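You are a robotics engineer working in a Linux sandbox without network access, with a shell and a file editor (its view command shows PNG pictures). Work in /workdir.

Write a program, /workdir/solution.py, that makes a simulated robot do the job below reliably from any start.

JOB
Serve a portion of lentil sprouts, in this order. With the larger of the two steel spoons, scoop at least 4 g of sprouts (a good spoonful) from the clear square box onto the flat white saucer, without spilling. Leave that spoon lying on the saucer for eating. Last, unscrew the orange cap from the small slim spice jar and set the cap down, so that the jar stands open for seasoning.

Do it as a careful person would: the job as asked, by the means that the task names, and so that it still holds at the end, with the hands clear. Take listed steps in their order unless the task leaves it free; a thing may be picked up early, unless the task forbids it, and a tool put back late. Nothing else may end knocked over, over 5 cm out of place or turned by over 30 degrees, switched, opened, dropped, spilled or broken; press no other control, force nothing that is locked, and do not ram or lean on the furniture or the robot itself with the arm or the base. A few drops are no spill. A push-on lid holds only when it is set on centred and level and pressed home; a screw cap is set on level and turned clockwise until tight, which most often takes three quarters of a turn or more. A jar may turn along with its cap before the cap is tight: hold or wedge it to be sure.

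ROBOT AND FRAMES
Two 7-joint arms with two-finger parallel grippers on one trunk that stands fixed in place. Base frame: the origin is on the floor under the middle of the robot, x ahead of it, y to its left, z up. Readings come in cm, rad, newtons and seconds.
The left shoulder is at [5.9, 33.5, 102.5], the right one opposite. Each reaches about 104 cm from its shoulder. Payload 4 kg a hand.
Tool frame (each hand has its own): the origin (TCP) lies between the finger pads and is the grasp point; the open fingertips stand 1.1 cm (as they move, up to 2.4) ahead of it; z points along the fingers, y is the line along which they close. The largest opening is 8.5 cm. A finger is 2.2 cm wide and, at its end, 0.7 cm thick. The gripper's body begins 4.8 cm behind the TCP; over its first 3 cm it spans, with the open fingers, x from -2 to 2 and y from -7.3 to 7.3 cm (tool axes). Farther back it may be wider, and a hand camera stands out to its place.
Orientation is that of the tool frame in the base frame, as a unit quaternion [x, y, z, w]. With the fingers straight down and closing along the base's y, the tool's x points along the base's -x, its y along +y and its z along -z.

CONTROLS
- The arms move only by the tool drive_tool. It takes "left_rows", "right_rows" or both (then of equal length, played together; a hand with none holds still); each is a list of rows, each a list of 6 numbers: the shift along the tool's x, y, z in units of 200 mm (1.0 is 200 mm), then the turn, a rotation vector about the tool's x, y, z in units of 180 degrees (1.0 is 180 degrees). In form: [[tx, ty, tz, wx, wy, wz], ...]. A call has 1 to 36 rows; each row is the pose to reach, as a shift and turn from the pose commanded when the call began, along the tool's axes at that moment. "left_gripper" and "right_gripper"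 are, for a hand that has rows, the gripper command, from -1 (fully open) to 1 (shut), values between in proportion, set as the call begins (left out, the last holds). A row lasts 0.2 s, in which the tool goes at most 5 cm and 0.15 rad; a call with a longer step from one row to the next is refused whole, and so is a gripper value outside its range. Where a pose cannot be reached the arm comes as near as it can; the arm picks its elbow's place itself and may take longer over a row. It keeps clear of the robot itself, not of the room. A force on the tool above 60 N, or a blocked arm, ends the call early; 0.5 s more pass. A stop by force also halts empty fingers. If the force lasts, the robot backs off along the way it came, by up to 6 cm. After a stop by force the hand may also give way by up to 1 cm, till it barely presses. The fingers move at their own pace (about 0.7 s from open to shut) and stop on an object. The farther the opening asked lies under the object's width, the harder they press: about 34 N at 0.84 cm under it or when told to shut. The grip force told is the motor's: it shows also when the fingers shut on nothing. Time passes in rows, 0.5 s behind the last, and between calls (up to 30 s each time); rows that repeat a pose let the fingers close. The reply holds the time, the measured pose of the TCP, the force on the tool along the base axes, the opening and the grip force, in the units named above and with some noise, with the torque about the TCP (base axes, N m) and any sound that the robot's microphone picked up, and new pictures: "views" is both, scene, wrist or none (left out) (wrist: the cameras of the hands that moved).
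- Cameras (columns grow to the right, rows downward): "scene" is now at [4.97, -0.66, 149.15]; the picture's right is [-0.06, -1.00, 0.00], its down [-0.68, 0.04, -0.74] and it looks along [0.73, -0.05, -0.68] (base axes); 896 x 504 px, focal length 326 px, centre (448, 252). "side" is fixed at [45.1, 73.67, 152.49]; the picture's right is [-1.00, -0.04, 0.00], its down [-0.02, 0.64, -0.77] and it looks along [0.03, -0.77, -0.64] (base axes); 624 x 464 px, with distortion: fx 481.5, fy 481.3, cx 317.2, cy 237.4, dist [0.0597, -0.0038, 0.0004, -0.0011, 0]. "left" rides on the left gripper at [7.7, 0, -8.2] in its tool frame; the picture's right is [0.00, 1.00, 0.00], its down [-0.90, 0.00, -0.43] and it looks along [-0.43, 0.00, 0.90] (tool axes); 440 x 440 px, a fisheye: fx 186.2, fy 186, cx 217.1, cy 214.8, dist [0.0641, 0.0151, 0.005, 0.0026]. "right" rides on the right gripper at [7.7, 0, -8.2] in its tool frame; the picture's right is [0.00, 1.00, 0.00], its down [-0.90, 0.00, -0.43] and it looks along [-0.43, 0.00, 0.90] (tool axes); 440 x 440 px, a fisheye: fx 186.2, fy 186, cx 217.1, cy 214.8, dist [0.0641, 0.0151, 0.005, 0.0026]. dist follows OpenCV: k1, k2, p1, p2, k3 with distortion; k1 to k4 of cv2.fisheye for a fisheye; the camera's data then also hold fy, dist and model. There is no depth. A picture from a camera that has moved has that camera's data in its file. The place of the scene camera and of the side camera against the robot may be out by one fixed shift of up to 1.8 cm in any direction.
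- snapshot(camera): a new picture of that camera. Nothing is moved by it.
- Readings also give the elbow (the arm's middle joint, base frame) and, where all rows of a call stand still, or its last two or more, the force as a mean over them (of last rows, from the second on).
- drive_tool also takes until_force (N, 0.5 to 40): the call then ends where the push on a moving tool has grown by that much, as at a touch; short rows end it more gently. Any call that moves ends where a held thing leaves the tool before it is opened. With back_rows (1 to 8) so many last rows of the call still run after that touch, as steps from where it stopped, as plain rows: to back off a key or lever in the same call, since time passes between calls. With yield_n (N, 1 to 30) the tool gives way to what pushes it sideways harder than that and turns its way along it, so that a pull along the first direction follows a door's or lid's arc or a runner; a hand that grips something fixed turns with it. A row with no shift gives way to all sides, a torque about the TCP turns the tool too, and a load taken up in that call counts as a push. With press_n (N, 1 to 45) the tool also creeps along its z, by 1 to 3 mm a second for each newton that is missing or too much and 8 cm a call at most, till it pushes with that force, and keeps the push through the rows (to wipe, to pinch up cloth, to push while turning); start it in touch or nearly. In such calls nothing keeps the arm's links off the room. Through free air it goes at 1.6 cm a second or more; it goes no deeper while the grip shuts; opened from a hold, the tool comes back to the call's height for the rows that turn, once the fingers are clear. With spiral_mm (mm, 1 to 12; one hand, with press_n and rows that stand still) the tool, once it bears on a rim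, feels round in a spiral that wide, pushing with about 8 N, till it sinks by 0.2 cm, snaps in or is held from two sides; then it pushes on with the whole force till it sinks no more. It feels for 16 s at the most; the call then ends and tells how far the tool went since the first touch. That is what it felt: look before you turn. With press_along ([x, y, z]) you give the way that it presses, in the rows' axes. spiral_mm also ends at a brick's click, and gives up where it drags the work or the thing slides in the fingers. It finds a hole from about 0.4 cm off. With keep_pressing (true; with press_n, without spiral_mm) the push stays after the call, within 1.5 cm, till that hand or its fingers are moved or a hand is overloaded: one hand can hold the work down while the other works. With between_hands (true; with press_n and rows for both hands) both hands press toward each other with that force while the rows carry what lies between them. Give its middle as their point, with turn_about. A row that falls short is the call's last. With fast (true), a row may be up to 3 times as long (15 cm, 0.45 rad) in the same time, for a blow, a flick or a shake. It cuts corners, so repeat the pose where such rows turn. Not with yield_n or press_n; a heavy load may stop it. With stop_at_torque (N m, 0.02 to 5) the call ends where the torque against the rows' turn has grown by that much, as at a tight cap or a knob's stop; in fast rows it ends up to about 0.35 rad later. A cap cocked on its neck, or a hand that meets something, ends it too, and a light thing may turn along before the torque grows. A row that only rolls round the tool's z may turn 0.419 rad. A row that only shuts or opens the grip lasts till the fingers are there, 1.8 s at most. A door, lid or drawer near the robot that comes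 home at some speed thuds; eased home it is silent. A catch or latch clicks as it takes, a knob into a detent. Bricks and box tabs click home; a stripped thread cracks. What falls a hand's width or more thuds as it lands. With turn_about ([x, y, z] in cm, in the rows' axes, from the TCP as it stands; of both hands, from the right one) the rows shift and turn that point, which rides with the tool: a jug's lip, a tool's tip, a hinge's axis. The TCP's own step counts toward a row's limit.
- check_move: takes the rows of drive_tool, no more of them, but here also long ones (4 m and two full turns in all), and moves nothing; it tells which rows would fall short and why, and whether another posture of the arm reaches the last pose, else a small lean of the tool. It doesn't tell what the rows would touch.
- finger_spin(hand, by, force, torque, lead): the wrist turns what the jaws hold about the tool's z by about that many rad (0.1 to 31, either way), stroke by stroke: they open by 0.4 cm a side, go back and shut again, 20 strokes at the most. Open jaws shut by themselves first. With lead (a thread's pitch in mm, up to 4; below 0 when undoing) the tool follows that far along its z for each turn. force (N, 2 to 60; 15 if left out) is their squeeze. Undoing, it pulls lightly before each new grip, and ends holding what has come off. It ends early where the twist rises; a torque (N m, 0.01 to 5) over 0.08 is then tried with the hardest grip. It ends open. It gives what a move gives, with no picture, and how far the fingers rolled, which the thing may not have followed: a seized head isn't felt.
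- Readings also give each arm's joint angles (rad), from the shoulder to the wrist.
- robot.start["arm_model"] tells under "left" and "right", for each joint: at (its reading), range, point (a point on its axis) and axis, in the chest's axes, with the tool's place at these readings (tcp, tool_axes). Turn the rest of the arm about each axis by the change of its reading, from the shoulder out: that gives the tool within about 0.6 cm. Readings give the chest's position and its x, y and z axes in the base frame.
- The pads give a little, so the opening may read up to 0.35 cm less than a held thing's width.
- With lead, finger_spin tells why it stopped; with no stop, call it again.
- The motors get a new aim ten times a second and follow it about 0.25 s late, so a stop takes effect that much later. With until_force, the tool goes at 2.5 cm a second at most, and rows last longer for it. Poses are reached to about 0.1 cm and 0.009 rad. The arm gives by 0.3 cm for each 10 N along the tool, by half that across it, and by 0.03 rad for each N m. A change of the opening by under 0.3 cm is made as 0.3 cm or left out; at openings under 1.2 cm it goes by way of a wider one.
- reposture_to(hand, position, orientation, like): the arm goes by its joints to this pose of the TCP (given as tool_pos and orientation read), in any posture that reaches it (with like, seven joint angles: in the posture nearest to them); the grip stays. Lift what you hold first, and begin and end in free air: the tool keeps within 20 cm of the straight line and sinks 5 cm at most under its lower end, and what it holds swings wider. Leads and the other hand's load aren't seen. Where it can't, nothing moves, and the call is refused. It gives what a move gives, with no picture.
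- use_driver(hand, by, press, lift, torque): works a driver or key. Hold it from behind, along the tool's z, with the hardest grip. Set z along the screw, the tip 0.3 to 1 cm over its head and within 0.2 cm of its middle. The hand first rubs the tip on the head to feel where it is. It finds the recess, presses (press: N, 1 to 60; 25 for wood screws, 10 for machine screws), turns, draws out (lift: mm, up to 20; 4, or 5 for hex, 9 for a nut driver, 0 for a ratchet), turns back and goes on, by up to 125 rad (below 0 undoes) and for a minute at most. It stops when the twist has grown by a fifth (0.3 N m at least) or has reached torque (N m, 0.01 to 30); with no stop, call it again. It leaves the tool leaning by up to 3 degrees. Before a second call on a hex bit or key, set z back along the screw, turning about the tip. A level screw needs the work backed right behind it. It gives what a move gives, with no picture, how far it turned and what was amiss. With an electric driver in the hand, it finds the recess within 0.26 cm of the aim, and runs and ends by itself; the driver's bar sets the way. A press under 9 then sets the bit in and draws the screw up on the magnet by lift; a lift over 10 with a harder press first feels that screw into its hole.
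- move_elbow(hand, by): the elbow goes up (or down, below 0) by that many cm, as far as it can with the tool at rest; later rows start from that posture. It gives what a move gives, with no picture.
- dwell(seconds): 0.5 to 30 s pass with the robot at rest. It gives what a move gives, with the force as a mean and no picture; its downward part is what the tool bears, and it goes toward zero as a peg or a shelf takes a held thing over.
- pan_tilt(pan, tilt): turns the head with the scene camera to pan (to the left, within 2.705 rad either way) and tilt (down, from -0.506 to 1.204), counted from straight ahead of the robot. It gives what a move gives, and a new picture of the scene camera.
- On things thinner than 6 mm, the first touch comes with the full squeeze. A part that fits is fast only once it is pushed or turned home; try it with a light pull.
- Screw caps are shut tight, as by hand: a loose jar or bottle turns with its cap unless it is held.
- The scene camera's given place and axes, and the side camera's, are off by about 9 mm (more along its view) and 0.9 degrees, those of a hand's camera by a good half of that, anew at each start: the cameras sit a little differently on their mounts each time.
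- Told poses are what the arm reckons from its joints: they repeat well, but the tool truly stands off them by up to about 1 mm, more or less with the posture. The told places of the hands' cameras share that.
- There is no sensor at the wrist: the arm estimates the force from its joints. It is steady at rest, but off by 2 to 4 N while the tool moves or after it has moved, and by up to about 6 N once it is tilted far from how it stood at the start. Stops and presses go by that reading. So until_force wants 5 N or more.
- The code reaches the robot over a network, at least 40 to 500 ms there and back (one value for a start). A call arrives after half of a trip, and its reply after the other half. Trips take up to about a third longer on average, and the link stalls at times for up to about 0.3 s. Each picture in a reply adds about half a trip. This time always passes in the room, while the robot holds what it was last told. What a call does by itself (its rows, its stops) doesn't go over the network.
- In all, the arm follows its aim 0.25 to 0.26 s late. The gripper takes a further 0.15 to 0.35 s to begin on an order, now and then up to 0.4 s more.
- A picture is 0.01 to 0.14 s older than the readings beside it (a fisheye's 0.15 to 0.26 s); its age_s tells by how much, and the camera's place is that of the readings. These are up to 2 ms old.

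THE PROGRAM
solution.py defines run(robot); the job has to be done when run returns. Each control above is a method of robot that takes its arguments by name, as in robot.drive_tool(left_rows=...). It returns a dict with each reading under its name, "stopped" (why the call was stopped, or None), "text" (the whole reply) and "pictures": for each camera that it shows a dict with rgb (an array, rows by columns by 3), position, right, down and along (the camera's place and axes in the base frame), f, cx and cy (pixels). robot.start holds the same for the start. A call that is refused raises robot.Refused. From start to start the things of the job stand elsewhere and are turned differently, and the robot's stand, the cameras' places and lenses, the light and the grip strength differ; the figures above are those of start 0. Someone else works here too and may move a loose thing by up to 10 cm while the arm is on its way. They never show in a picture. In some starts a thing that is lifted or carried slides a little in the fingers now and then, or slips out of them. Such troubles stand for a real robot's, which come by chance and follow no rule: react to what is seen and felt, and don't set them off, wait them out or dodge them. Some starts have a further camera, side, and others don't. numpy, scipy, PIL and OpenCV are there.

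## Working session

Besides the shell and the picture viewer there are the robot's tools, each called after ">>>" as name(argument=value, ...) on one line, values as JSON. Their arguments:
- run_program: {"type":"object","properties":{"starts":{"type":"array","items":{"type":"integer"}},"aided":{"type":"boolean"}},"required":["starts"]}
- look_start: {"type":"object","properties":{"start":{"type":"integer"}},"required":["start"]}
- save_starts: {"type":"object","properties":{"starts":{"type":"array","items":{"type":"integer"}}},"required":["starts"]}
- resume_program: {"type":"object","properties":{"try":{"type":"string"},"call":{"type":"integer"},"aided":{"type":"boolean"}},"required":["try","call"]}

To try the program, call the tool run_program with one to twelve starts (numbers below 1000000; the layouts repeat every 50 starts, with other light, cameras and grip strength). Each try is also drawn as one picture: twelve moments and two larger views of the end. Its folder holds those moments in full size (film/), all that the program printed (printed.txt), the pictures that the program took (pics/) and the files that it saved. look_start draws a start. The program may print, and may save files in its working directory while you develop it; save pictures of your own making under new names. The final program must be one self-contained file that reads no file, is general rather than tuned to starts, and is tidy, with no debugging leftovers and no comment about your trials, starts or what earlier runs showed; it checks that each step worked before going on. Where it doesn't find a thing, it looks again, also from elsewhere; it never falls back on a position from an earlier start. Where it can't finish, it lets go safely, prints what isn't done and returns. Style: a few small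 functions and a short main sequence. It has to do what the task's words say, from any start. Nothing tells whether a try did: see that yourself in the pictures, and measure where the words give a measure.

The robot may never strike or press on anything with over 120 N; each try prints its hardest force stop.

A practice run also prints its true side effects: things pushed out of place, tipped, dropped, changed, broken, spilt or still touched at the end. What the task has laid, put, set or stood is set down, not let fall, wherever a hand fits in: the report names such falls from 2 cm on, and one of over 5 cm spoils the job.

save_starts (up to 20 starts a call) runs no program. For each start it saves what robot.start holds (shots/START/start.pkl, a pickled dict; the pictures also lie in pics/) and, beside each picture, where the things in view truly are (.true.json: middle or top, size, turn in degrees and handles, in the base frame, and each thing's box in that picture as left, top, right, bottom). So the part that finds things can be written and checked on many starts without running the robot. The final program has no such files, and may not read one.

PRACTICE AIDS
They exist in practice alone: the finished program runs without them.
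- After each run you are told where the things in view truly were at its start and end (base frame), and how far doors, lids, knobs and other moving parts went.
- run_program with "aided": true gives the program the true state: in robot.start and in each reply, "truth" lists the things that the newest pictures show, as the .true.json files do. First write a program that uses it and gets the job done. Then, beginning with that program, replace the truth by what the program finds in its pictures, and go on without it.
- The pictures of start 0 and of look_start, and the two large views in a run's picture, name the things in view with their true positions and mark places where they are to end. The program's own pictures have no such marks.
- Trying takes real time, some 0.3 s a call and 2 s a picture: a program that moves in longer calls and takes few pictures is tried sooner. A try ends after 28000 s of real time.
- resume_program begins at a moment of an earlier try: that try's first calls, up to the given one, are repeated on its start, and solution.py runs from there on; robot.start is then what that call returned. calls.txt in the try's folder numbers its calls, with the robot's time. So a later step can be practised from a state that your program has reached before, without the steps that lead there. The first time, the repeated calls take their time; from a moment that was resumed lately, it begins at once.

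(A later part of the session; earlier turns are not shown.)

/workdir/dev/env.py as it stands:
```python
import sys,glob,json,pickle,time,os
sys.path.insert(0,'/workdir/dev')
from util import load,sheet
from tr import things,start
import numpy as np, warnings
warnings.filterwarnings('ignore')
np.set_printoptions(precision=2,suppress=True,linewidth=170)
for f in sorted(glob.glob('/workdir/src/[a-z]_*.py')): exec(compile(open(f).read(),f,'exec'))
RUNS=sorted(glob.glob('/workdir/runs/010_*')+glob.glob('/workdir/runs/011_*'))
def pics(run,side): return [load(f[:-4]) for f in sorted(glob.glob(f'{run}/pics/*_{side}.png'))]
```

```bash
cd /workdir && cat src/e_room.py src/g_jar.py src/h_main.py; cat dev/build.sh; ls dev runs | head -120
```

```text
# ---------------------------------------------------------------- what stands where

BULK = {BOX: (9.6, BOX_RIM), SAUCER: (7.5, 3.0), JAR: (2.3, 10.4)}      # radius and height


class Kitchen:
    """The robot and what it knows of the things on the counter."""

    def __init__(self, robot):
        self.robot = robot
        self.left, self.right = Arm(robot, 'left'), Arm(robot, 'right')
        self.where = {}
        self.in_doubt = True                # whether things may stand otherwise than last surveyed
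        self.served = 0.0                   # grams on the saucer
        self.jar_home = None                # where the jar stood when it was first taken
        self.cap_is_off = False

    def survey(self, shapes):
        """Calibrate the hand cameras, map the bare counter and find things."""
        self.left.park()
        self.right.park()
        views = self.sweep(self.left)
        self.left.park()
        views += self.sweep(self.right)
        for shape in shapes:
            fallen = shape is SPOON and SPOON in self.where and find_leaning(views, self.where[BOX])
            self.where[shape] = fallen or find(views, shape, WORK_MIDDLE, WORK_REACH) or self.search(shape)
        white = patches(views, china, 1.5, 5.0)
        self.bare = bare_counter(views) & ~white
        self.to_scale = distance_to(white & ~around([self.where[SAUCER].place], 10))
        self.in_doubt = False

    def sweep(self, arm):
        """Views of the arm's half of the counter from several sides; they calibrate its camera."""
        pictures = []
        for x, y, heading, lean in ((50, 42, -1.4, 0.3), (39, 24, 0.0, 0.4), (52, 10, 1.0, 0.0), (63, 18, 0.0, 0.4)):
            arm.go(Pose(at((x, y * arm.sign), 21), hand(heading * arm.sign, lean)), opening=8.5)
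            self.robot.dwell(seconds=0.5)
            pictures.append(arm.view().picture)
        mount, matches = calibrate(pictures, (56, 25 * arm.sign))
        if matches > 25:
            arm.mount = mount
        arm.stone = np.mean([View(picture).stone for picture in pictures], axis=0)
        return [View(picture, arm.mount, arm.stone) for picture in pictures]

    def other_views(self):
        """Views from ever other places."""
        yield [View(self.robot.snapshot(camera='scene')['pictures']['scene'])]
        idle = [arm for arm in (self.right, self.left) if arm.rest is None]
        for arm in idle:
            arm.park()
        for pan in (0.0, -0.45, 0.45):
            yield [View(self.robot.pan_tilt(pan=pan, tilt=0.8)['pictures']['scene'])]
        self.robot.pan_tilt(pan=0.0, tilt=0.8)
        for arm in idle if len(idle) == 2 else ():
            views = self.sweep(arm)
            arm.park()
            yield views

    def search(self, shape):
        for views in self.other_views():
            pose = find(views, shape, WORK_MIDDLE, WORK_REACH)
            if pose:
                return pose
        raise Trouble(f'the {shape.name} is not to be seen')

    def look(self, arm, shape):
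        """Find a thing again with a hand's camera; returns how far off it is from where it was expected."""
        before, view = self.where[shape], arm.view()
        pose, rated = fit(view, shape, before)
        if rated < shape.need + 0.2:
            other = find([view], shape, before.place, (14, 14))
            if other and (rated < 0.75 * shape.need or fit(view, shape, other)[1] > rated + 0.15):
                pose = other
            elif rated < 0.75 * shape.need:
                return np.inf
        self.where[shape] = pose
        ends = np.array([[0, 0, 0], [-15 * (shape is SPOON), 0, 0]])
        return np.linalg.norm(pose.carry(ends) - before.carry(ends), axis=1).max()

    def room(self, points, but=None):
        """The least distance from points to the things that stand on the counter."""
        least = np.maximum(self.to_scale(points) + 0.5, points[:, 2] - TOP - 2).min()
        for shape, (radius, height) in BULK.items():
            if shape is not but:
                x, y, z = (points - self.where[shape].place).T
                least = min(least, np.maximum(np.hypot(x, y) - radius, z - height).min())
        return least

    def free_ground(self, vacated, radius):
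        """A function that tells how much bare counter lies around places, once a thing has vacated some."""
        return distance_to(~(self.bare | around(vacated, radius)))

    def approach(self, arm, shape, plan, opening=None, slack=1.5):
        """Close in on a thing, looking at it at every stage, and plan anew when it stands elsewhere.

        plan() gives the stages, as tool poses in the thing's frame, and what else it has chosen,
        which is returned.
        """
        for _ in range(6):
            stages, chosen = plan()
            for k, stage in enumerate(stages):
                arm.go(self.where[shape] @ stage, step=2.0 if k or arm.rest else 4.0, opening=opening)
                off = self.look(arm, shape)
                if off > (1.5 if k + 1 < len(stages) else slack):
                    break
            else:
                return chosen
            arm.rise(stages[0].place[2])
            if np.isinf(off) and np.isinf(self.look(arm, shape)):
                arm.rise(stages[0].place[2] + 6)
                if np.isinf(self.look(arm, shape)):
                    self.where[shape] = self.search(shape)
        raise Trouble(f'the hand does not get to the {shape.name}')


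# ---------------------------------------------------------------- the jar

JAR_OPENING = 6.0
STROKE = deg(40)                # of the hand on the cap, to each side of the holding hand's heading


def jar_stages(heading):
    """Tool poses in the jar's frame that lead to a hold on its body from the side."""
    return [Pose(height * UP - back * unit(heading), hand(heading, deg(72)))
            for back, height in ((8, 13), (4.5, 7), (0.8, 4.3))]


def plan_jar_grasp(kitchen):
    """The stages that take the jar with the most room to spare."""
    arm, jar, points, found = kitchen.right, kitchen.where[JAR], hand_points(JAR_OPENING), []
    for swing in deg(range(-80, 100, 4)):
        stages = jar_stages(arm.outward(jar.place) + swing)
        tools = [jar @ stage for stage in stages]
        room = kitchen.room(np.vstack([tool.carry(points) for tool in tools[1:]]), JAR)
        if room > -1.5:
            cost = 0.8 * abs(swing - 0.7) - min(room, 2.0) + 1.5 * (not all(map(arm.at_ease, tools)))
            found.append((cost, swing, stages, tools))
    for _, _, stages, tools in sorted(found):
        if arm.reaches(tools):
            return stages, None
    raise Trouble('the hand finds no way to take the jar')


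def take_jar(kitchen):
    """Close the right hand on the jar; returns the tool's pose in the jar's frame."""
    arm = kitchen.right
    arm.rise(16)
    kitchen.approach(arm, JAR, lambda: plan_jar_grasp(kitchen), JAR_OPENING, slack=0.7)
    arm.grip(4.0, 4.7)
    kitchen.jar_home = kitchen.jar_home or kitchen.where[JAR]
    return kitchen.where[JAR].inverse() @ arm.pose


def jar_way(start, goal):
    """The poses that the jar goes through from one place to another."""
    turn = wrap(goal.heading - start.heading)
    return [Pose(start.place + part * (goal.place - start.place), turned(start.heading + part * turn))
            for part in np.linspace(0, 1, 12)]


def jar_carry_height(kitchen, grasp, way, ground):
    """How high the jar has to be carried: just off the counter wherever the way is free."""
    points = grasp.carry(hand_points(4.3))
    if ground(np.array([jar.place for jar in way])).min() > 3:
        for height in (1, 4, 7):
            rooms = [kitchen.room(jar.carry(points) + height * UP, JAR) for jar in way]
            if min(rooms) > min(rooms[0], rooms[-1], 1.0) - 0.3:
                return height
    return 11


def work_place(kitchen, grasp, ground):
    """A pose for the jar in the open, near its own place, at which both hands can work."""
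    holder, turner, jar, points, found = kitchen.right, kitchen.left, kitchen.where[JAR], hand_points(4.3), []
    spots = grid(jar.place, (24, 32), 2.0, 0.0).reshape(-1, 3)
    for spot, space in zip(spots, ground(spots)):
        if space > 5 and turner.at_ease(Pose(spot + 14 * UP, hand(1.2))):
            for turn in deg(range(-40, 61, 10)):
                place = Pose(spot, turned(turn))
                tool = place @ grasp
                if deg(30) < tool.heading < deg(100) and holder.at_ease(tool):
                    room = min(kitchen.room(tool.carry(points), JAR), 2)
                    if room > 0:
                        cost = 0.15 * apart(spot, jar.place) + 0.5 * abs(turn) - 0.5 * min(space, 9) - room
                        found.append((cost, len(found), place))
    found = [(cost + 0.4 * jar_carry_height(kitchen, grasp, jar_way(jar, place), ground), k, place)
             for cost, k, place in sorted(found)[:30]]
    for _, _, place in sorted(found):
        if holder.reaches([place @ grasp]):
            return place
    raise Trouble('there is no free place to open the jar at')


def cap_place(kitchen, grasp, way_back, ground):
    """The tool's pose for setting the cap down near the jar, clear of the hand that holds it and of its way back."""
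    arm, points, found = kitchen.left, hand_points(5.5), []
    holder = np.vstack([grasp.carry(hand_points(JAR_OPENING))] + [ring(2.2, 8) + height * UP for height in (0, 5, 10)])
    holding = KDTree(way_back[0].carry(holder))
    passing = KDTree(np.vstack([jar.carry(holder[holder[:, 2] < 6])[:, :2] for jar in way_back]))
    spots = grid(way_back[0].place, (24, 24), 2.0, 0.0).reshape(-1, 3)
    spaces = np.minimum(ground(spots), passing.query(spots[:, :2])[0])
    for (spot, space), heading in itertools.product(zip(spots, spaces), deg([60, 90, 120])):
        tool = Pose(spot + 2.3 * UP, hand(heading))
        if space > 3.5 and kitchen.room(spot[None], JAR) > 3.5 and arm.at_ease(tool.moved(11 * UP)):
            swept = np.vstack([tool.carry(points) + height * UP for height in (0, 5, 11)])
            if kitchen.room(swept, JAR) > 1.5 and holding.query(swept, distance_upper_bound=3)[0].min() >= 3:
                covered = np.mean(ground(swept[swept[:, 2] < TOP + 10]) < 1)
                cost = 0.3 * apart(spot, way_back[0].place) + 0.1 * spot[0] + 10 * covered - min(space, 5)
                found.append((cost, len(found), tool))
    for _, _, tool in sorted(found)[:20]:
        if arm.reaches([tool.moved(11 * UP), tool]):
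            return tool
    raise Trouble('there is no free spot for the cap')


def jar_in_hand(arm, grasp):
    jar, rated = fit(arm.view(), JAR, arm.pose @ grasp.inverse(), [0.8, 0.8, 0.8, 0, 0, 0])
    if rated < JAR.need:
        raise Trouble('the cap is not seen in front of the hand that holds the jar')
    return jar


def unscrew(holder, turner, grasp):
    """Turn the cap of the jar that one hand holds, stroke by stroke, until it lifts off."""
    first, last = (hand(holder.pose.heading + swing) for swing in (-STROKE, STROKE))
    place = jar_in_hand(holder, grasp).place + 10.8 * UP
    turner.go(Pose(place + [-5, 9, 6], first), Pose(place + 3.2 * UP, first), step=3.0, opening=6.0)
    for stroke in range(12):
        turner.go(Pose(place, first), step=1.5, turn=0.4 if stroke else 0.14)
        turner.grip(3.5, 4.15)
        place = place + 0.07 * UP
        turner.go(Pose(place, last), turn=0.25 if stroke else 0.1)
        if stroke >= 3:
            if not turner.shift(2.2 * UP, step=0.25, touch=10):
                return
            turner.go(Pose(place, last))
        turner.release(1.5)
    raise Trouble('the cap does not come off')


def cap_is_down(kitchen):
    """Whether the cap is seen to lie on the counter."""
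    views = kitchen.sweep(kitchen.left)
    kitchen.left.park()
    return (patches(views, orange, 1.0, 1.2) & kitchen.bare & ~around([kitchen.jar_home.place], 4)).any()


def open_jar(kitchen):
    """Stand the jar where both hands reach it, unscrew the cap, set it down and put the jar back."""
    holder, turner = kitchen.right, kitchen.left
    if kitchen.cap_is_off and cap_is_down(kitchen):
        return
    if kitchen.in_doubt:
        kitchen.survey([BOX, SAUCER, JAR])
    grasp = take_jar(kitchen)
    ground = kitchen.free_ground([kitchen.jar_home.place, kitchen.where[JAR].place], 6.5)
    place = work_place(kitchen, grasp, ground)
    way_there, way_back = jar_way(kitchen.where[JAR], place), jar_way(place, kitchen.jar_home)
    spot = cap_place(kitchen, grasp, way_back, ground)
    holder.rest = kitchen.jar_home @ grasp, jar_carry_height(kitchen, grasp, way_back, ground)
    holder.set_at(place @ grasp, jar_carry_height(kitchen, grasp, way_there, ground))
    unscrew(holder, turner, grasp)
    kitchen.cap_is_off, turner.rest = True, (spot, 11)
    turner.put_down()
    turner.confirm('cap', at(spot.place, 1.8))
    turner.park()
    holder.put_down()
    holder.go(kitchen.jar_home @ jar_stages(grasp.heading)[0], step=2.0, exact=False)
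    holder.confirm('jar', at(kitchen.jar_home.place, 6.3))
    holder.rise(20)


# ---------------------------------------------------------------- the job

def attempt(kitchen, step):
    """Do a step, and start it afresh with empty hands when it goes wrong; returns whether it got done."""
    for _ in range(12):
        try:
            step(kitchen)
            return True
        except (Trouble, kitchen.robot.Refused) as trouble:
            print('Trouble:', trouble)
        kitchen.in_doubt = True
        try:
            kitchen.left.let_go()
            kitchen.right.let_go()
        except (Trouble, kitchen.robot.Refused) as trouble:
            print('The hands cannot be cleared:', trouble)
            break
    return False


def run(robot):
    kitchen = Kitchen(robot)
    if not attempt(kitchen, serve):
        print('Not done: the sprouts are not served with the spoon on the saucer, and the jar is shut.')
    elif not attempt(kitchen, open_jar):
        print('Not done: the sprouts are served, but the jar does not stand open with its cap set down.')
#!/bin/bash
cd /workdir; cat src/[a-z]_*.py > solution.py; [ "$1" = dev ] && cat dev/wrap.py >> solution.py; python3 -c "import ast;ast.parse(open('solution.py').read())"; wc -l solution.py
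dev:
base.py
build.sh
drop.py
e1.py
e2.py
e3.py
e4.py
e5.py
e6.py
e7.py
ed.py
env.py
flip.py
lg.sh
lint.py
rep.sh
show.py
t_34.py
t_bare.py
t_box.py
t_cal.py
t_col.py
t_flip.py
t_flip2.py
t_full.py
t_full_h.py
t_hand.py
t_heap.py
t_inbox.py
t_inbox2.py
t_inv.py
t_j2.py
t_jar.py
t_jarplan.py
t_look.py
t_mock.py
t_nudge.py
t_onsaucer.py
t_pitch.py
t_pitch_h.py
t_plan.py
t_roll.py
t_scene.py
t_seq.py
t_show.py
t_slide.py
t_sp.py
t_stray.py
t_sv.py
t_sv2.py
t_sv3.py
t_tea.py
t_tint.py
t_tint2.py
t_tint3.py
t_tint4.py
t_view.py
t_width.py
tr.py
util.py
wrap.py

runs:
003_start0
004_start0
005_start0
006_start0
007_start0
008_start0
009_start0
010_start0
010_start50
011_start100
011_start150
011_start200
011_start250
011_start300
011_start350
011_start400
011_start450
012_start10
012_start13
012_start23
012_start28
012_start3
012_start36
013_start36
014_start3
015_start0
016_start0
017_start1
017_start10
017_start13
017_start2
017_start23
017_start28
017_start33
017_start4
017_start5
017_start6
017_start7
017_start8
018_start28
019_start7
020_start10
020_start11
020_start12
020_start13
020_start14
020_start15
020_start16
020_start17
020_start18
020_start33
020_start4
020_start9
021_start0
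021_start17
```

```bash
cd /workdir && ls runs/028_start110 && cat dev/wrap.py && cat dev/lg.sh && head -c 6000 runs/028_start110/printed.txt; cat dev/t_jar.py | head -60
```

```text
calls.txt
film
film.png
log.txt
pics
printed.txt
solution.py
survey.pkl


# ---- dev logging
import traceback, pickle
_run, _fit, _calibrate = run, fit, calibrate
LOG = open('log.txt', 'w'); TRUTH = {}; NOW = [0, 0]
def log(*a): print(f'{NOW[0]:3d} {NOW[1]:5.1f}', *a, file=LOG, flush=True)
np.set_printoptions(precision=2, suppress=True, linewidth=170)
class Proxy:
    def __init__(s, robot): s.r = robot; s.start = robot.start; s.Refused = robot.Refused; s.note(robot.start)
    def note(s, r):
        for t in r.get('truth', []):
            old = TRUTH.get(t['name'])
            if old and t['name'] not in ('spoon', 'lid', 'spice jar', 'lemon') and np.linalg.norm(np.subtract(old['centre'], t['centre'])) > 0.25: log('MOVED', t['name'], old['centre'], t['centre'], t.get('yaw'))
            TRUTH[t['name']] = t
    def __getattr__(s, name):
        f = getattr(s.r, name)
        def call(**k):
            try: r = f(**k)
            except s.Refused as e: log('REFUSED', name, str(e)[:80]); raise
            if name != 'check_move': NOW[0] += 1
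            NOW[1] = r.get('time', NOW[1]); s.note(r)
            if name == 'drive_tool':
                side = 'left' if 'left_rows' in k else 'right'
                log('  go', side[0], len(k[side + '_rows']), np.array(r[side + '_tool_pos']), 'w', r[side + '_grip_width'], 'F', np.array(r[side + '_wrist_force']).round(0), 'Tz', r[side + '_torque'][2], 'q', np.array(r[side + '_joint angles'])[4:], 'el', round(r[side + '_elbow'][2]), r['stopped'] or '', 'REACH' * ('reach' in r['text']))
                if r['stopped'] and 'until_force' not in k: log('TEXT', r['text'][:300].replace('\n', ' | '))
            if name == 'reposture_to': log('REPOSTURE', k['hand'], np.array(r[k['hand'] + '_joint angles']), r['stopped'])
            if name == 'check_move' and 'fall short' in r['text']: log('  check', r['text'][:110].replace('\n', ' '))
            return r
        return call
def error(shape, pose):
    t = TRUTH.get({'spice jar': 'lid'}.get(shape.name, shape.name))
    if not t or not pose: return str(pose and pose.place)
    c = pose.carry(np.array({'spoon': [-6.5, 0, .9], 'spice jar': [0, 0, 9.4], 'saucer': [0, 0, .9], 'sprout box': [0, 0, 3.3]}[shape.name]))
    return f"true {t['centre']} y{t['yaw']} t{t['tilt']} err {c - t['centre']}" + (f" {np.degrees(wrap(pose.heading - deg(t['yaw']))):.0f}deg" if shape is SPOON else '')
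RATED = []
def fit(view, shape, guess, freedom=None):
    pose, rated = _fit(view, shape, guess, freedom); RATED.append(rated)
    if freedom: log('INHAND', shape.name, error(shape, pose), f'r{rated:.2f}', 'shift', pose.place - guess.place)
    return pose, rated
def calibrate(p, m):
    mount, n = _calibrate(p, m); log('CAL', mount[:3], np.degrees(mount[3:]), n); return mount, n
def traced(owner, name, after):
    f = owner[name] if isinstance(owner, dict) else getattr(owner, name)
    def g(*a, **k):
        RATED.clear(); out = f(*a, **k); after(out, *a); return out
    if isinstance(owner, dict): owner[name] = g
    else: setattr(owner, name, g)
G = globals()
def held(arm):
    t = TRUTH.get('spoon')
    return f"| held {arm.pose.inverse().carry(np.array(t['centre']))} t{t['tilt']}" if t and arm.rest else ''
traced(Kitchen, 'look', lambda out, k, arm, shape: log('LOOK', shape.name, f'off {out:.1f}', error(shape, k.where[shape]), f'r{max(RATED):.2f} n{len(RATED)}', held(arm)))
traced(Arm, 'confirm', lambda out, arm, what, *a: log('CONFIRM', what))
traced(Arm, 'view', lambda out, arm: log('  VIEW', arm.side))
traced(Kitchen, 'search', lambda out, k, shape: log('SEARCH', shape.name, error(shape, out)))
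def surveyed(out, k, *a):
    for shape, pose in k.where.items(): log('SURVEY', shape.name, error(shape, pose))
    pickle.dump(dict(where={s.name: tuple(p) for s, p in k.where.items()}, bare=k.bare, left=k.left.mount, right=k.right.mount), open('survey.pkl', 'wb'))
traced(Kitchen, 'survey', surveyed)
traced(G, 'covered', lambda out, k, left, by: log('GRAMS', 'steel' if left > 0 else 'sprouts', 'area', round(out, 1), TRUTH.get('spoon', {}).get('centre'), TRUTH.get('spoon', {}).get('yaw')))
traced(G, 'seen_spoon', lambda out, arm, lean, tint: log('SEEN', tint.__name__, 'w', arm.width, 'dip', round(np.degrees(np.arcsin(out.axes[0, 2]) - lean)), 'pitch', round(-np.degrees(np.arcsin((arm.pose @ out.inverse()).axes[2, 0]))), error(SPOON, arm.pose @ out.inverse())))
traced(G, 'plan_spoon_grasp', lambda out, k: log('PLAN spoon', out[1][0].place, out[1][0].axes[:, 2], out[1][1] and (out[1][1].place, round(np.degrees(out[1][1].heading)))))
traced(G, 'plan_drag', lambda out, k: log('PLAN drag', out[1][0].place, out[1][0].axes[:, 2], round(np.degrees(out[1][0].heading)), out[1][1]))
traced(G, 'press_handle', lambda out, *a: log('PRESSED'))
traced(G, 'bowl_is_full', lambda out, *a: log('FULL', out, TRUTH.get('spoon', {}).get('tilt')))
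traced(G, 'plan_bowl_path', lambda out, k, shape, *a: log('PLAN', shape.name, round(np.degrees(out[0].heading)), 'lean', round(np.degrees(np.arcsin(out[1].axes[2, 0])))))
traced(G, 'plan_jar_grasp', lambda out, k: log('PLAN jar', round(np.degrees(out[0][0].heading)), 'room', round(k.room((k.where[JAR] @ out[0][-1]).carry(hand_points(JAR_OPENING)), JAR), 1)))
traced(G, 'cap_place', lambda out, k, g, way, gr: log('PLAN cap', out.place, round(np.degrees(out.heading)), 'work', way[0].place[:2], round(np.degrees((way[0] @ g).heading)), 'h', jar_carry_height(k, g, way, gr)))
traced(G, 'cap_is_down', lambda out, k: log('CAPDOWN', out))
def _peek(arm, tag):
    if arm.side == 'right' and arm.aim[1] > 0 and arm.width < 3: arm.view(); t = TRUTH.get('spoon', {}); log(tag, t.get('centre'), t.get('yaw'), t.get('tilt'))
_release = Arm.release
def _rel(self, *a): _peek(self, 'PRE'); _release(self, *a); _peek(self, 'POST')
Arm.release = _rel
_init = Trouble.__init__
def _tr(self, *a): log('TROUBLE', *a); _init(self, *a)
Trouble.__init__ = _tr
def run(robot):
    try: _run(Proxy(robot))
    except Exception: log(traceback.format_exc()); print(traceback.format_exc()[-300:])
    log('END', {n: (t['centre'], t['yaw'], t['tilt']) for n, t in TRUTH.items() if n in ('spoon', 'saucer', 'lid', 'spice jar', 'sprout box')})
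#!/bin/bash
# lg.sh RUNDIR from_time nlines
grep -v -e VIEW -e TEXT -e check -e SURVEY -e CAL /workdir/runs/$1/log.txt | awk -v t=$2 '$2>=t' | head -$3 | sed 's/ q \[.*\] el/ el/; s/ Tz [-0-9.]*//; s/ n[0-9]* / /; s/stopped in row/row/; s/(.* hand): the//; s/  */ /g' | cut -c1-${4:-125}
Trouble: the spoon cannot be brought to lie handily
Trouble: the spoon cannot be brought to lie handily
Trouble: the spoon cannot be brought to lie handily
Trouble: the spoon cannot be brought to lie handily
Trouble: the spoon cannot be brought to lie handily
Trouble: the spoon cannot be brought to lie handily
Trouble: the spoon cannot be brought to lie handily
Trouble: the spoon cannot be brought to lie handily
Trouble: the spoon cannot be brought to lie handily
Trouble: the spoon cannot be brought to lie handily
Trouble: the spoon cannot be brought to lie handily
Trouble: the spoon cannot be brought to lie handily
Not done: the sprouts are not served with the spoon on the saucer, and the jar is shut.
from t_plan import *
def kitchen2(n):
    k=Kitchen(Fake(n)); T=things(n)
    for name,sh in {'spoon':SPOON,'sprout box':BOX,'saucer':SAUCER,'spice jar':JAR}.items():
        k.where[sh]=Pose(at(T[name]['centre'],0),turned(deg(T[name]['yaw']) if sh is SPOON else 0))
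    k.where[SPOON]=k.where[SPOON]@Pose(np.array([6.5,0,0]),np.eye(3))
    g=grid(WORK_MIDDLE,WORK_REACH,CELL,0.); k.bare=g[...,0]>k.where[BOX].place[0]-11
    k.bare&=~around([k.where[BOX].place],7)&~around([k.where[SAUCER].place],7.5)
    for name,t in T.items():
        if 'bottle' in name: k.bare&=~around([t['centre']],2.6)
        if 'tumbler' in name: k.bare&=~around([t['centre']],3)
    k.to_scale=distance_to(around([(75,-42,0)],9))
    return k
if __name__=='__main__':
  for n in map(int,sys.argv[1:]) if sys.argv[1:] else range(40):
    k=kitchen2(n); t=time.time(); j=k.where[JAR]; o=f'{n:2d} jar {j.place[0]:.0f},{j.place[1]:.0f}'
    try:
        g=plan_jar_grasp(k)[0][-1]; k.jar_home=j; o+=f' h{np.degrees(g.heading):.0f} r{k.room((j@g).carry(hand_points(6)),JAR):.1f}'
        gr=k.free_ground([j.place],6.5); w=work_place(k,g,gr); way=jar_way(w,j)
        o+=f' | work {w.place[0]:.0f},{w.place[1]:.0f} d{apart(w.place,j.place):.0f} h{np.degrees((w@g).heading):.0f} r{k.room((w@g).carry(hand_points(4.3)),JAR):.1f} lift {jar_carry_height(k,g,way,gr)} {time.time()-t:.1f}s'
        c=cap_place(k,g,way,gr); o+=f' | cap {(c.place-w.place)[:2]} h{np.degrees(c.heading):.0f}'
    except Trouble as e: o+=' TROUBLE '+str(e)
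    print(o,f'{time.time()-t:.1f}s')
```

```bash
cd /workdir && head -70 runs/028_start110/log.txt | cut -c1-190; ls runs/028_start110/pics | head -20; grep -e PLAN -e SURVEY runs/020_start10/log.txt | head -12 | cut -c1-190; cat dev/t_plan.py
```

```text
  1   4.2   go l 18 [ 29.98  50.07 113.99] w 8.51 F [-1. -0.  2.] Tz 0.03 q [0.03 1.58 1.48] el 144  
  2  10.8   go r 30 [ 30.02 -49.93 114.03] w 8.51 F [ 0.  1. -0.] Tz 0.0 q [0.04 1.58 1.47] el 144  
  3  12.9   go l 7 [ 50.04  41.97 110.99] w 8.51 F [-1. -1.  1.] Tz 0.0 q [-0.41  1.63  1.91] el 142  
  5  14.0   VIEW left
  6  17.9   go l 15 [ 38.94  24.02 111.03] w 8.51 F [-0.  1. -1.] Tz 0.08 q [ 0.14  1.06 -0.41] el 144  
  8  19.0   VIEW left
  9  22.3   go l 12 [ 51.95  10.   110.98] w 8.51 F [-1.  0.  2.] Tz 0.11 q [ 0.03  1.65 -1.48] el 139  
 11  23.4   VIEW left
 12  26.7   go l 12 [ 63.02  18.02 111.  ] w 8.51 F [-2. -1. -2.] Tz 0.17 q [ 0.24  1.15 -0.43] el 141  
 14  27.8   VIEW left
 14  27.8 CAL [-0.27  0.5  -0.69] [-0.38 -0.77 -0.09] 379
 15  32.2   go l 13 [ 29.95  50.02 113.96] w 8.51 F [-2.  0.  2.] Tz 0.01 q [0.01 1.58 1.51] el 144  
 16  34.2   go r 7 [ 49.98 -41.94 110.95] w 8.51 F [-0.  2. -1.] Tz 0.05 q [-0.45  1.65  1.95] el 142  
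 18  35.4   VIEW right
 19  39.2   go r 15 [ 39.03 -24.   110.96] w 8.51 F [ 0.  1. -0.] Tz -0.08 q [ 0.17  1.07 -0.45] el 144  
 21  40.4   VIEW right
 22  43.6   go r 12 [ 51.99  -9.95 110.95] w 8.51 F [-1. -0.  1.] Tz 0.01 q [-0.03  1.65 -1.44] el 140  
 24  44.8   VIEW right
 25  48.1   go r 12 [ 62.98 -18.01 111.07] w 8.51 F [-2.  1. -0.] Tz -0.01 q [ 0.17  1.14 -0.38] el 141  
 27  49.2   VIEW right
 27  49.2 CAL [0.22 0.41 0.84] [ 0.08 -0.12 -0.22] 322
 27  49.2 SURVEY sprout box true [50.5, -6.7, 93.3] y86.0 t0 err [-0.09  0.01  0.  ]
 27  49.2 SURVEY saucer true [47.5, 19.5, 90.9] y136.0 t0 err [0.   0.09 0.  ]
 27  49.2 SURVEY spice jar true [78.8, 23.0, 99.4] y51.0 t0 err [-1.51 -4.42  0.  ]
 27  49.2 SURVEY spoon true [76.8, -22.8, 90.9] y-102.0 t0 err [-0.04  0.07  0.  ] 1deg
 27  49.2 TROUBLE the hand finds no way to take the spoon
 27  49.2 PLAN drag [-8.57 -0.12  2.65] [ 0.24  0.42 -0.88] -120 [-4.24  4.24  0.  ]
 28  74.9   go r 21 [ 77.03 -20.64 101.65] w 0.0 F [-4.  0.  1.] Tz 0.02 q [0.73 1.38 1.92] el 129  
 29  74.9   VIEW right
 29  74.9 LOOK spoon off 0.0 true [76.8, -22.8, 90.9] y-102.0 t0 err [-0.05  0.1   0.  ] 1deg r0.88 n1 
 30  76.8   go r 5 [ 76.99 -20.65  95.16] w 0.0 F [-1. -1. -1.] Tz 0.1 q [0.75 1.23 1.81] el 128  
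 31  76.8   VIEW right
 31  76.8 LOOK spoon off 0.3 true [76.8, -22.8, 90.9] y-102.0 t0 err [-0.03  0.32  0.  ] 2deg r0.81 n1 
 32  78.3   go r 3 [ 77.04 -20.42  95.14] w 0.0 F [-2. -1. -0.] Tz -0.04 q [0.75 1.22 1.82] el 128  
 33  80.5   go r 8 [ 77.03 -20.36  93.69] w 0.0 F [-1. -1.  2.] Tz -0.02 q [0.75 1.2  1.8 ] el 128 stopped in row 8 (right hand): the force on the tool changed by as much as was asked; the c
 33  80.5 PRESSED
 34  83.0   go r 9 [ 72.84 -16.14  93.69] w 0.0 F [ 0. -2. -1.] Tz 0.0 q [0.76 1.18 1.68] el 130  
 35  84.4   go r 4 [ 72.78 -16.15 101.01] w 0.0 F [-3. -1. -2.] Tz 0.05 q [0.72 1.34 1.79] el 131  
 35  84.4 PLAN spoon [-6.56  0.    2.58] [-0.25 -0.   -0.97] (array([ 66., -24.,  90.]), 9)
 36  92.5   go r 36 [ 72.56 -18.18 101.54] w 2.79 F [1. 4. 0.] Tz 0.13 q [-0.31  1.66 -1.87] el 127  
 37  92.5   VIEW right
 37  92.5 LOOK spoon off 6.1 true [76.5, -22.8, 90.9] y-101.0 t17 err [-0.07  0.31  0.  ] -2deg r1.09 n7 
 37  92.5 TROUBLE the hand finds no way to take the spoon
 37  92.5 PLAN drag [-8.57 -0.12  2.65] [ 0.24  0.42 -0.88] -120 [-4.24  4.24  0.  ]
 38 102.0   go r 36 [ 76.77 -20.49 101.66] w 0.0 F [-1. -0.  0.] Tz 0.0 q [0.65 1.38 1.91] el 129  
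 39 102.0   VIEW right
 39 102.0 LOOK spoon off 0.3 true [76.5, -22.8, 90.9] y-101.0 t17 err [0.06 0.41 0.  ] -2deg r0.68 n1 
 40 103.8   go r 5 [ 76.94 -20.35  95.08] w 0.0 F [-2.  0. -0.] Tz 0.1 q [0.67 1.24 1.81] el 128  
 41 103.8   VIEW right
 41 103.8 LOOK spoon off 0.5 true [76.5, -22.8, 90.9] y-101.0 t17 err [0.05 0.82 0.  ] -2deg r0.54 n8 
 42 106.2   go r 3 [ 76.92 -19.98  95.14] w 0.0 F [-2. -3. -2.] Tz 0.13 q [0.67 1.24 1.81] el 128  
 43 108.1   go r 8 [ 76.89 -19.96  93.64] w 0.0 F [-2. -0.  2.] Tz 0.1 q [0.67 1.2  1.79] el 127 stopped in row 7 (right hand): the force on the tool changed by as much as was asked; the com
 43 108.1 PRESSED
 44 110.6   go r 9 [ 72.67 -15.79  93.65] w 0.0 F [-2. -0.  0.] Tz 0.11 q [0.68 1.19 1.68] el 130  
 45 112.0   go r 4 [ 72.63 -15.77 101.01] w 0.0 F [-2. -0.  1.] Tz 0.03 q [0.65 1.35 1.78] el 131  
 45 112.0 PLAN spoon [-8.06  0.    2.58] [-0.25 -0.   -0.97] (array([ 70., -24.,  90.]), 8)
 46 120.2   go r 36 [ 72.61 -16.27 101.66] w 2.79 F [-1.  0.  0.] Tz 0.03 q [-0.37  1.65 -1.92] el 126  
 47 120.2   VIEW right
 47 120.2 LOOK spoon off 6.3 true [76.5, -22.8, 90.9] y-101.0 t17 err [0.01 0.45 0.  ] -2deg r1.03 n7 
 47 120.2 TROUBLE the hand finds no way to take the spoon
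 47 120.2 PLAN drag [-8.57 -0.12  2.65] [ 0.24  0.42 -0.88] -120 [-4.24  4.24  0.  ]
 48 129.6   go r 36 [ 76.81 -20.31 101.62] w 0.0 F [-2. -2. -0.] Tz 0.01 q [0.57 1.36 1.95] el 129  
 49 129.6   VIEW right
 49 129.6 LOOK spoon off 0.2 true [76.5, -22.8, 90.9] y-101.0 t17 err [0.03 0.3  0.  ] -2deg r0.62 n1 
 50 131.5   go r 5 [ 76.88 -20.47  95.14] w 0.0 F [-2. -0. -1.] Tz 0.02 q [0.58 1.21 1.85] el 128  
 51 131.5   VIEW right
 51 131.5 LOOK spoon off 0.8 true [76.5, -22.8, 90.9] y-101.0 t17 err [-0.01  1.09  0.  ] -4deg r0.59 n8 
 52 133.8   go r 3 [ 76.85 -19.7   95.14] w 0.0 F [-2. -2. -1.] Tz 0.12 q [0.58 1.22 1.82] el 128  
 53 136.4   go r 8 [ 77.   -19.66  93.57] w 0.0 F [-2. -1.  1.] Tz 0.26 q [0.59 1.19 1.8 ] el 127 stopped in row 8 (right hand): the force on the tool changed by as much as was asked; the co
 53 136.4 PRESSED
000_left.json
000_left.png
000_right.json
000_right.png
000_scene.json
000_scene.png
000_side.json
000_side.png
006_left.json
006_left.png
010_left.json
010_left.png
014_left.json
014_left.png
017_left.json
017_left.png
022_right.json
022_right.png
026_right.json
026_right.png
 28  47.8 SURVEY sprout box true [50.5, -6.7, 93.3] y86.0 t0 err [ 0.01 -0.03  0.  ]
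 28  47.8 SURVEY saucer true [47.5, 19.5, 90.9] y136.0 t0 err [ 0.16 -0.07  0.  ]
 28  47.8 SURVEY spice jar true [78.8, 23.0, 99.4] y51.0 t0 err [-1.28 -4.42  0.  ]
 28  47.8 SURVEY spoon true [76.8, -22.8, 90.9] y-102.0 t0 err [-0.05 -0.25  0.  ] 1deg
 28  47.8 PLAN spoon [-7.   -0.39  2.75] [ 0.    0.2  -0.98] (array([ 70., -24.,  90.]), 8)
 42  90.1 PLAN spoon [-9.97  0.    2.63] [ 0.48 -0.   -0.88] None
 49  97.3 PLAN spoon [-9.97  0.    2.63] [ 0.48 -0.   -0.88] None
 58 105.2 PLAN sprout box 34 lean -13
104 177.8 SURVEY sprout box true [50.5, -6.7, 93.3] y86.0 t0 err [-0.07 -0.    0.  ]
104 177.8 SURVEY saucer true [47.5, 19.5, 90.9] y136.0 t0 err [-0.04  0.02  0.  ]
104 177.8 SURVEY spice jar true [78.8, 23.0, 99.4] y51.0 t0 err [-1.35 -4.37  0.  ]
104 177.8 SURVEY spoon true [63.4, -24.9, 90.9] y4.0 t4 err [0.68 0.07 0.  ] -1deg
from env import *
class Fake:
    Refused=ValueError
    def __init__(s,n): s.start=start(n)
    def check_move(s,**k): return {'text':'ok'}
def kitchen(n):
    k=Kitchen(Fake(n)); T=things(n)
    for name,sh in {'spoon':SPOON,'sprout box':BOX,'saucer':SAUCER,'spice jar':JAR}.items():
        k.where[sh]=Pose(at(T[name]['centre'],0),turned(deg(T[name]['yaw']) if sh is SPOON else 0))
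    k.where[SPOON]=k.where[SPOON]@Pose(np.array([6.5,0,0]),np.eye(3))
    k.ground=grid(WORK_MIDDLE,WORK_REACH,0.2,0.); k.bare=k.ground[...,0]>k.where[BOX].place[0]-11
    return k
if __name__=='__main__':
  for n in range(40):
    k=kitchen(n); t=time.time(); o=f'{n:2d}'
    try:
        st,pl=plan_spoon_grasp(k); o+=f' spoon y{np.degrees(k.where[SPOON].heading):4.0f} z{st[-1].axes[:,2]} h{np.degrees(st[-1].heading):.0f}'+(f' -> {pl.place[:2]} {np.degrees(pl.heading):.0f}' if pl else '')
        g=WORKING_GRASPS[0]; k.right.width=1.
        p=plan_bowl_path(k,BOX,g,[(sw,[(0,0,10,10,0),(-3.5,0,8.5,pi,0),(0,0,2.3,min(pi,38),0),(2,0,9.5,-8,0)]) for pi in (42,36,30) for sw in (0,-20,20,-40,40,-60)])
        o+=f' | scoop {np.degrees(p[0].heading-k.right.outward(k.where[BOX].place)):.0f} p{28.6-np.degrees(np.arcsin(p[1].axes[2,0])):.0f}'
        p=plan_bowl_path(k,SAUCER,g,[(sw,POUR) for sw in SAUCER_SWINGS]); o+=f' pour {np.degrees(p[0].heading-k.right.outward(k.where[SAUCER].place)):.0f}'
        p=plan_bowl_path(k,SAUCER,g,[(sw,LAY) for sw in SAUCER_SWINGS]); o+=f' lay {np.degrees(p[0].heading-k.right.outward(k.where[SAUCER].place)):.0f}'
        k.where[SPOON]=k.where[SAUCER]@p[-1]@g.inverse()
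        st,arm=plan_jar_grasp(k,(k.right,k.left)); o+=f' | jar {arm.side} {np.degrees(st[0].heading):.0f} z{st[-1].place[2]} room {k.room((k.where[JAR]@st[-1]).carry(hand_points(JAR_OPENING)),JAR):.1f}'
    except Trouble as e: o+=' TROUBLE '+str(e)
    print(o,f'{time.time()-t:.1f}s')
```

View /workdir/runs/028_start110/film.png

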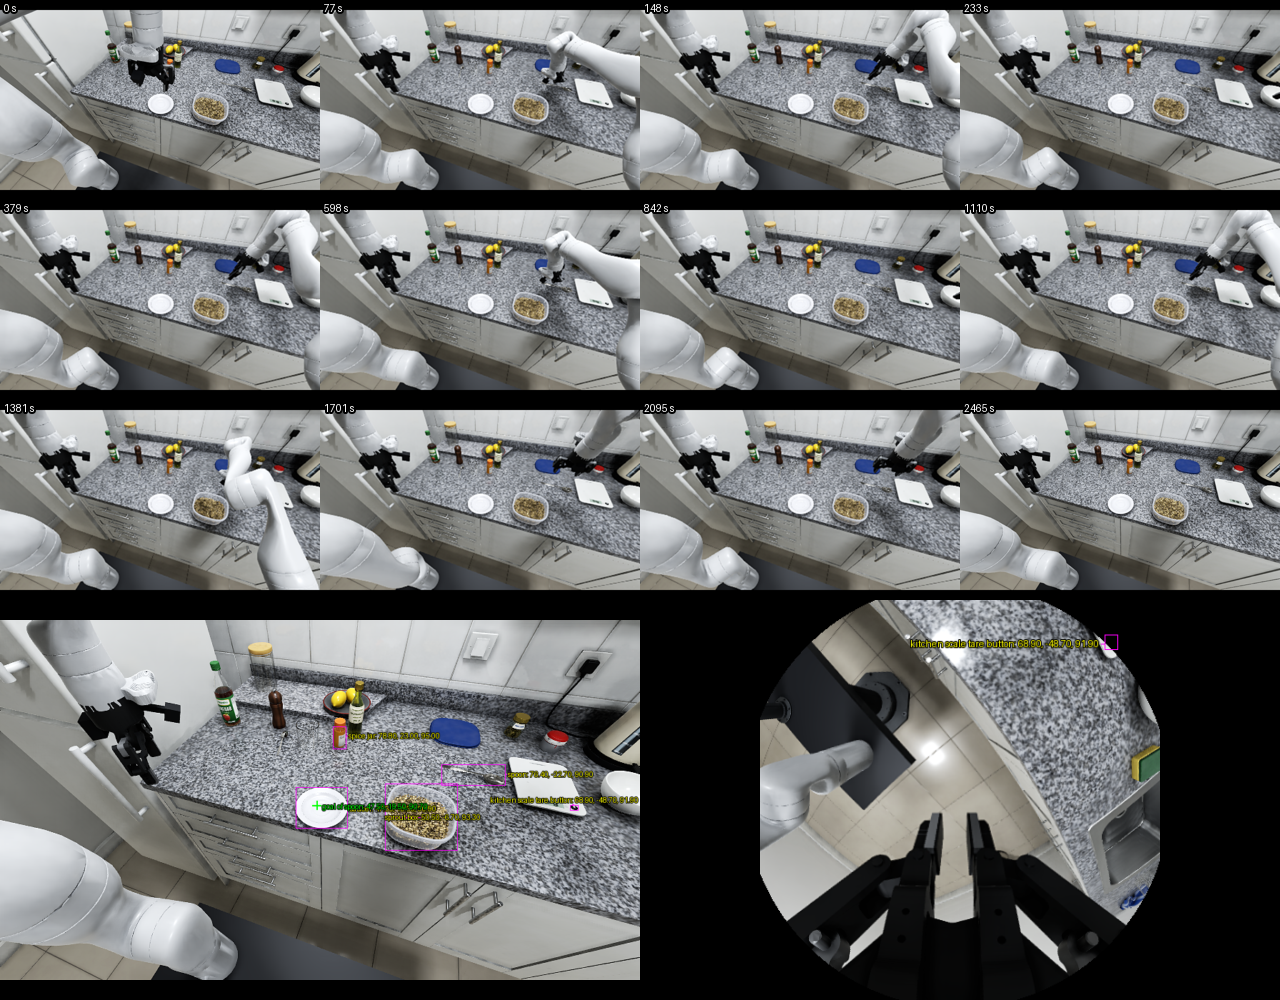

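```bash
cd /workdir; grep -l "PLAN drag" runs/*/log.txt; grep -n -A8 "def spoon_grasp" /tmp/src_022/f_spoon.py runs/020_start10/solution.py; grep -n -A3 "^MOVING_GRASPS" runs/020_start10/solution.py /tmp/src_022/f_spoon.py
```

```text
runs/023_start31/log.txt
runs/024_start34/log.txt
runs/024_start87/log.txt
runs/028_start103/log.txt
runs/028_start110/log.txt
runs/028_start125/log.txt
/tmp/src_022/f_spoon.py:9:def spoon_grasp(back, lean, roll=0.0, heading=0.0):
/tmp/src_022/f_spoon.py-10-    """A tool pose in the spoon's frame, with the fingertips astride the handle and just off the counter."""
/tmp/src_022/f_spoon.py-11-    axes = turned(0, 0, roll) @ hand(heading, lean)
/tmp/src_022/f_spoon.py-12-    corner = 1.1 * abs(axes[2, 0]) + (SPOON_OPENING / 2 + 0.7) * abs(axes[2, 1])
/tmp/src_022/f_spoon.py-13-    return Pose(np.array([-back, 0, 0.85]) - axes[:, 2] * (2.3 - (corner - 0.77) / axes[2, 2]), axes)
/tmp/src_022/f_spoon.py-14-
/tmp/src_022/f_spoon.py-15-
/tmp/src_022/f_spoon.py-16-WORKING_GRASPS = [spoon_grasp(back, lean) for lean in (0.5, 0.6, 0.42) for back in (9.0, 10.0)]
/tmp/src_022/f_spoon.py-17-MOVING_GRASPS = [spoon_grasp(back, lean, side * roll, other_side * heading)
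--
runs/020_start10/solution.py:592:def spoon_grasp(back, lean, roll=0.0, heading=0.0):
runs/020_start10/solution.py-593-    """A tool pose in the spoon's frame, with the fingertips astride the handle and just off the counter."""
runs/020_start10/solution.py-594-    axes = turned(0, 0, roll) @ hand(heading, lean)
runs/020_start10/solution.py-595-    corner = 1.1 * abs(axes[2, 0]) + (SPOON_OPENING / 2 + 0.7) * abs(axes[2, 1])
runs/020_start10/solution.py-596-    return Pose(np.array([-back, 0, 0.85]) - axes[:, 2] * (2.3 - (corner - 0.77) / axes[2, 2]), axes)
runs/020_start10/solution.py-597-
runs/020_start10/solution.py-598-
runs/020_start10/solution.py-599-WORKING_GRASPS = [spoon_grasp(back, lean) for lean in (0.5, 0.6, 0.42) for back in (9.0, 10.0)]
runs/020_start10/solution.py-600-MOVING_GRASPS = [spoon_grasp(back, lean, side * roll, other_side * heading)
runs/020_start10/solution.py:600:MOVING_GRASPS = [spoon_grasp(back, lean, side * roll, other_side * heading)
runs/020_start10/solution.py-601-                 for roll, heading in ((0, 0), (0.2, 0), (0.3, 0), (0.2, 0.15), (0.4, 0), (0.3, 0.3))
runs/020_start10/solution.py-602-                 for lean in (0.25, 0.0, 0.5, -0.25, 0.7) for back in (8.5, 10.5, 7.0, 12.0)
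runs/020_start10/solution.py-603-                 for side in (1, -1)[:1 + bool(roll)] for other_side in (1, -1)[:1 + bool(heading)]]
--
/tmp/src_022/f_spoon.py:17:MOVING_GRASPS = [spoon_grasp(back, lean, side * roll, other_side * heading)
/tmp/src_022/f_spoon.py-18-                 for roll, heading in ((0, 0), (0.2, 0), (0.3, 0), (0.2, 0.15), (0.4, 0), (0.3, 0.3))
/tmp/src_022/f_spoon.py-19-                 for lean in (0.25, 0.0, 0.5, -0.25, 0.7) for back in (8.5, 10.5, 7.0, 12.0)
/tmp/src_022/f_spoon.py-20-                 for side in (1, -1)[:1 + bool(roll)] for other_side in (1, -1)[:1 + bool(heading)]]
```

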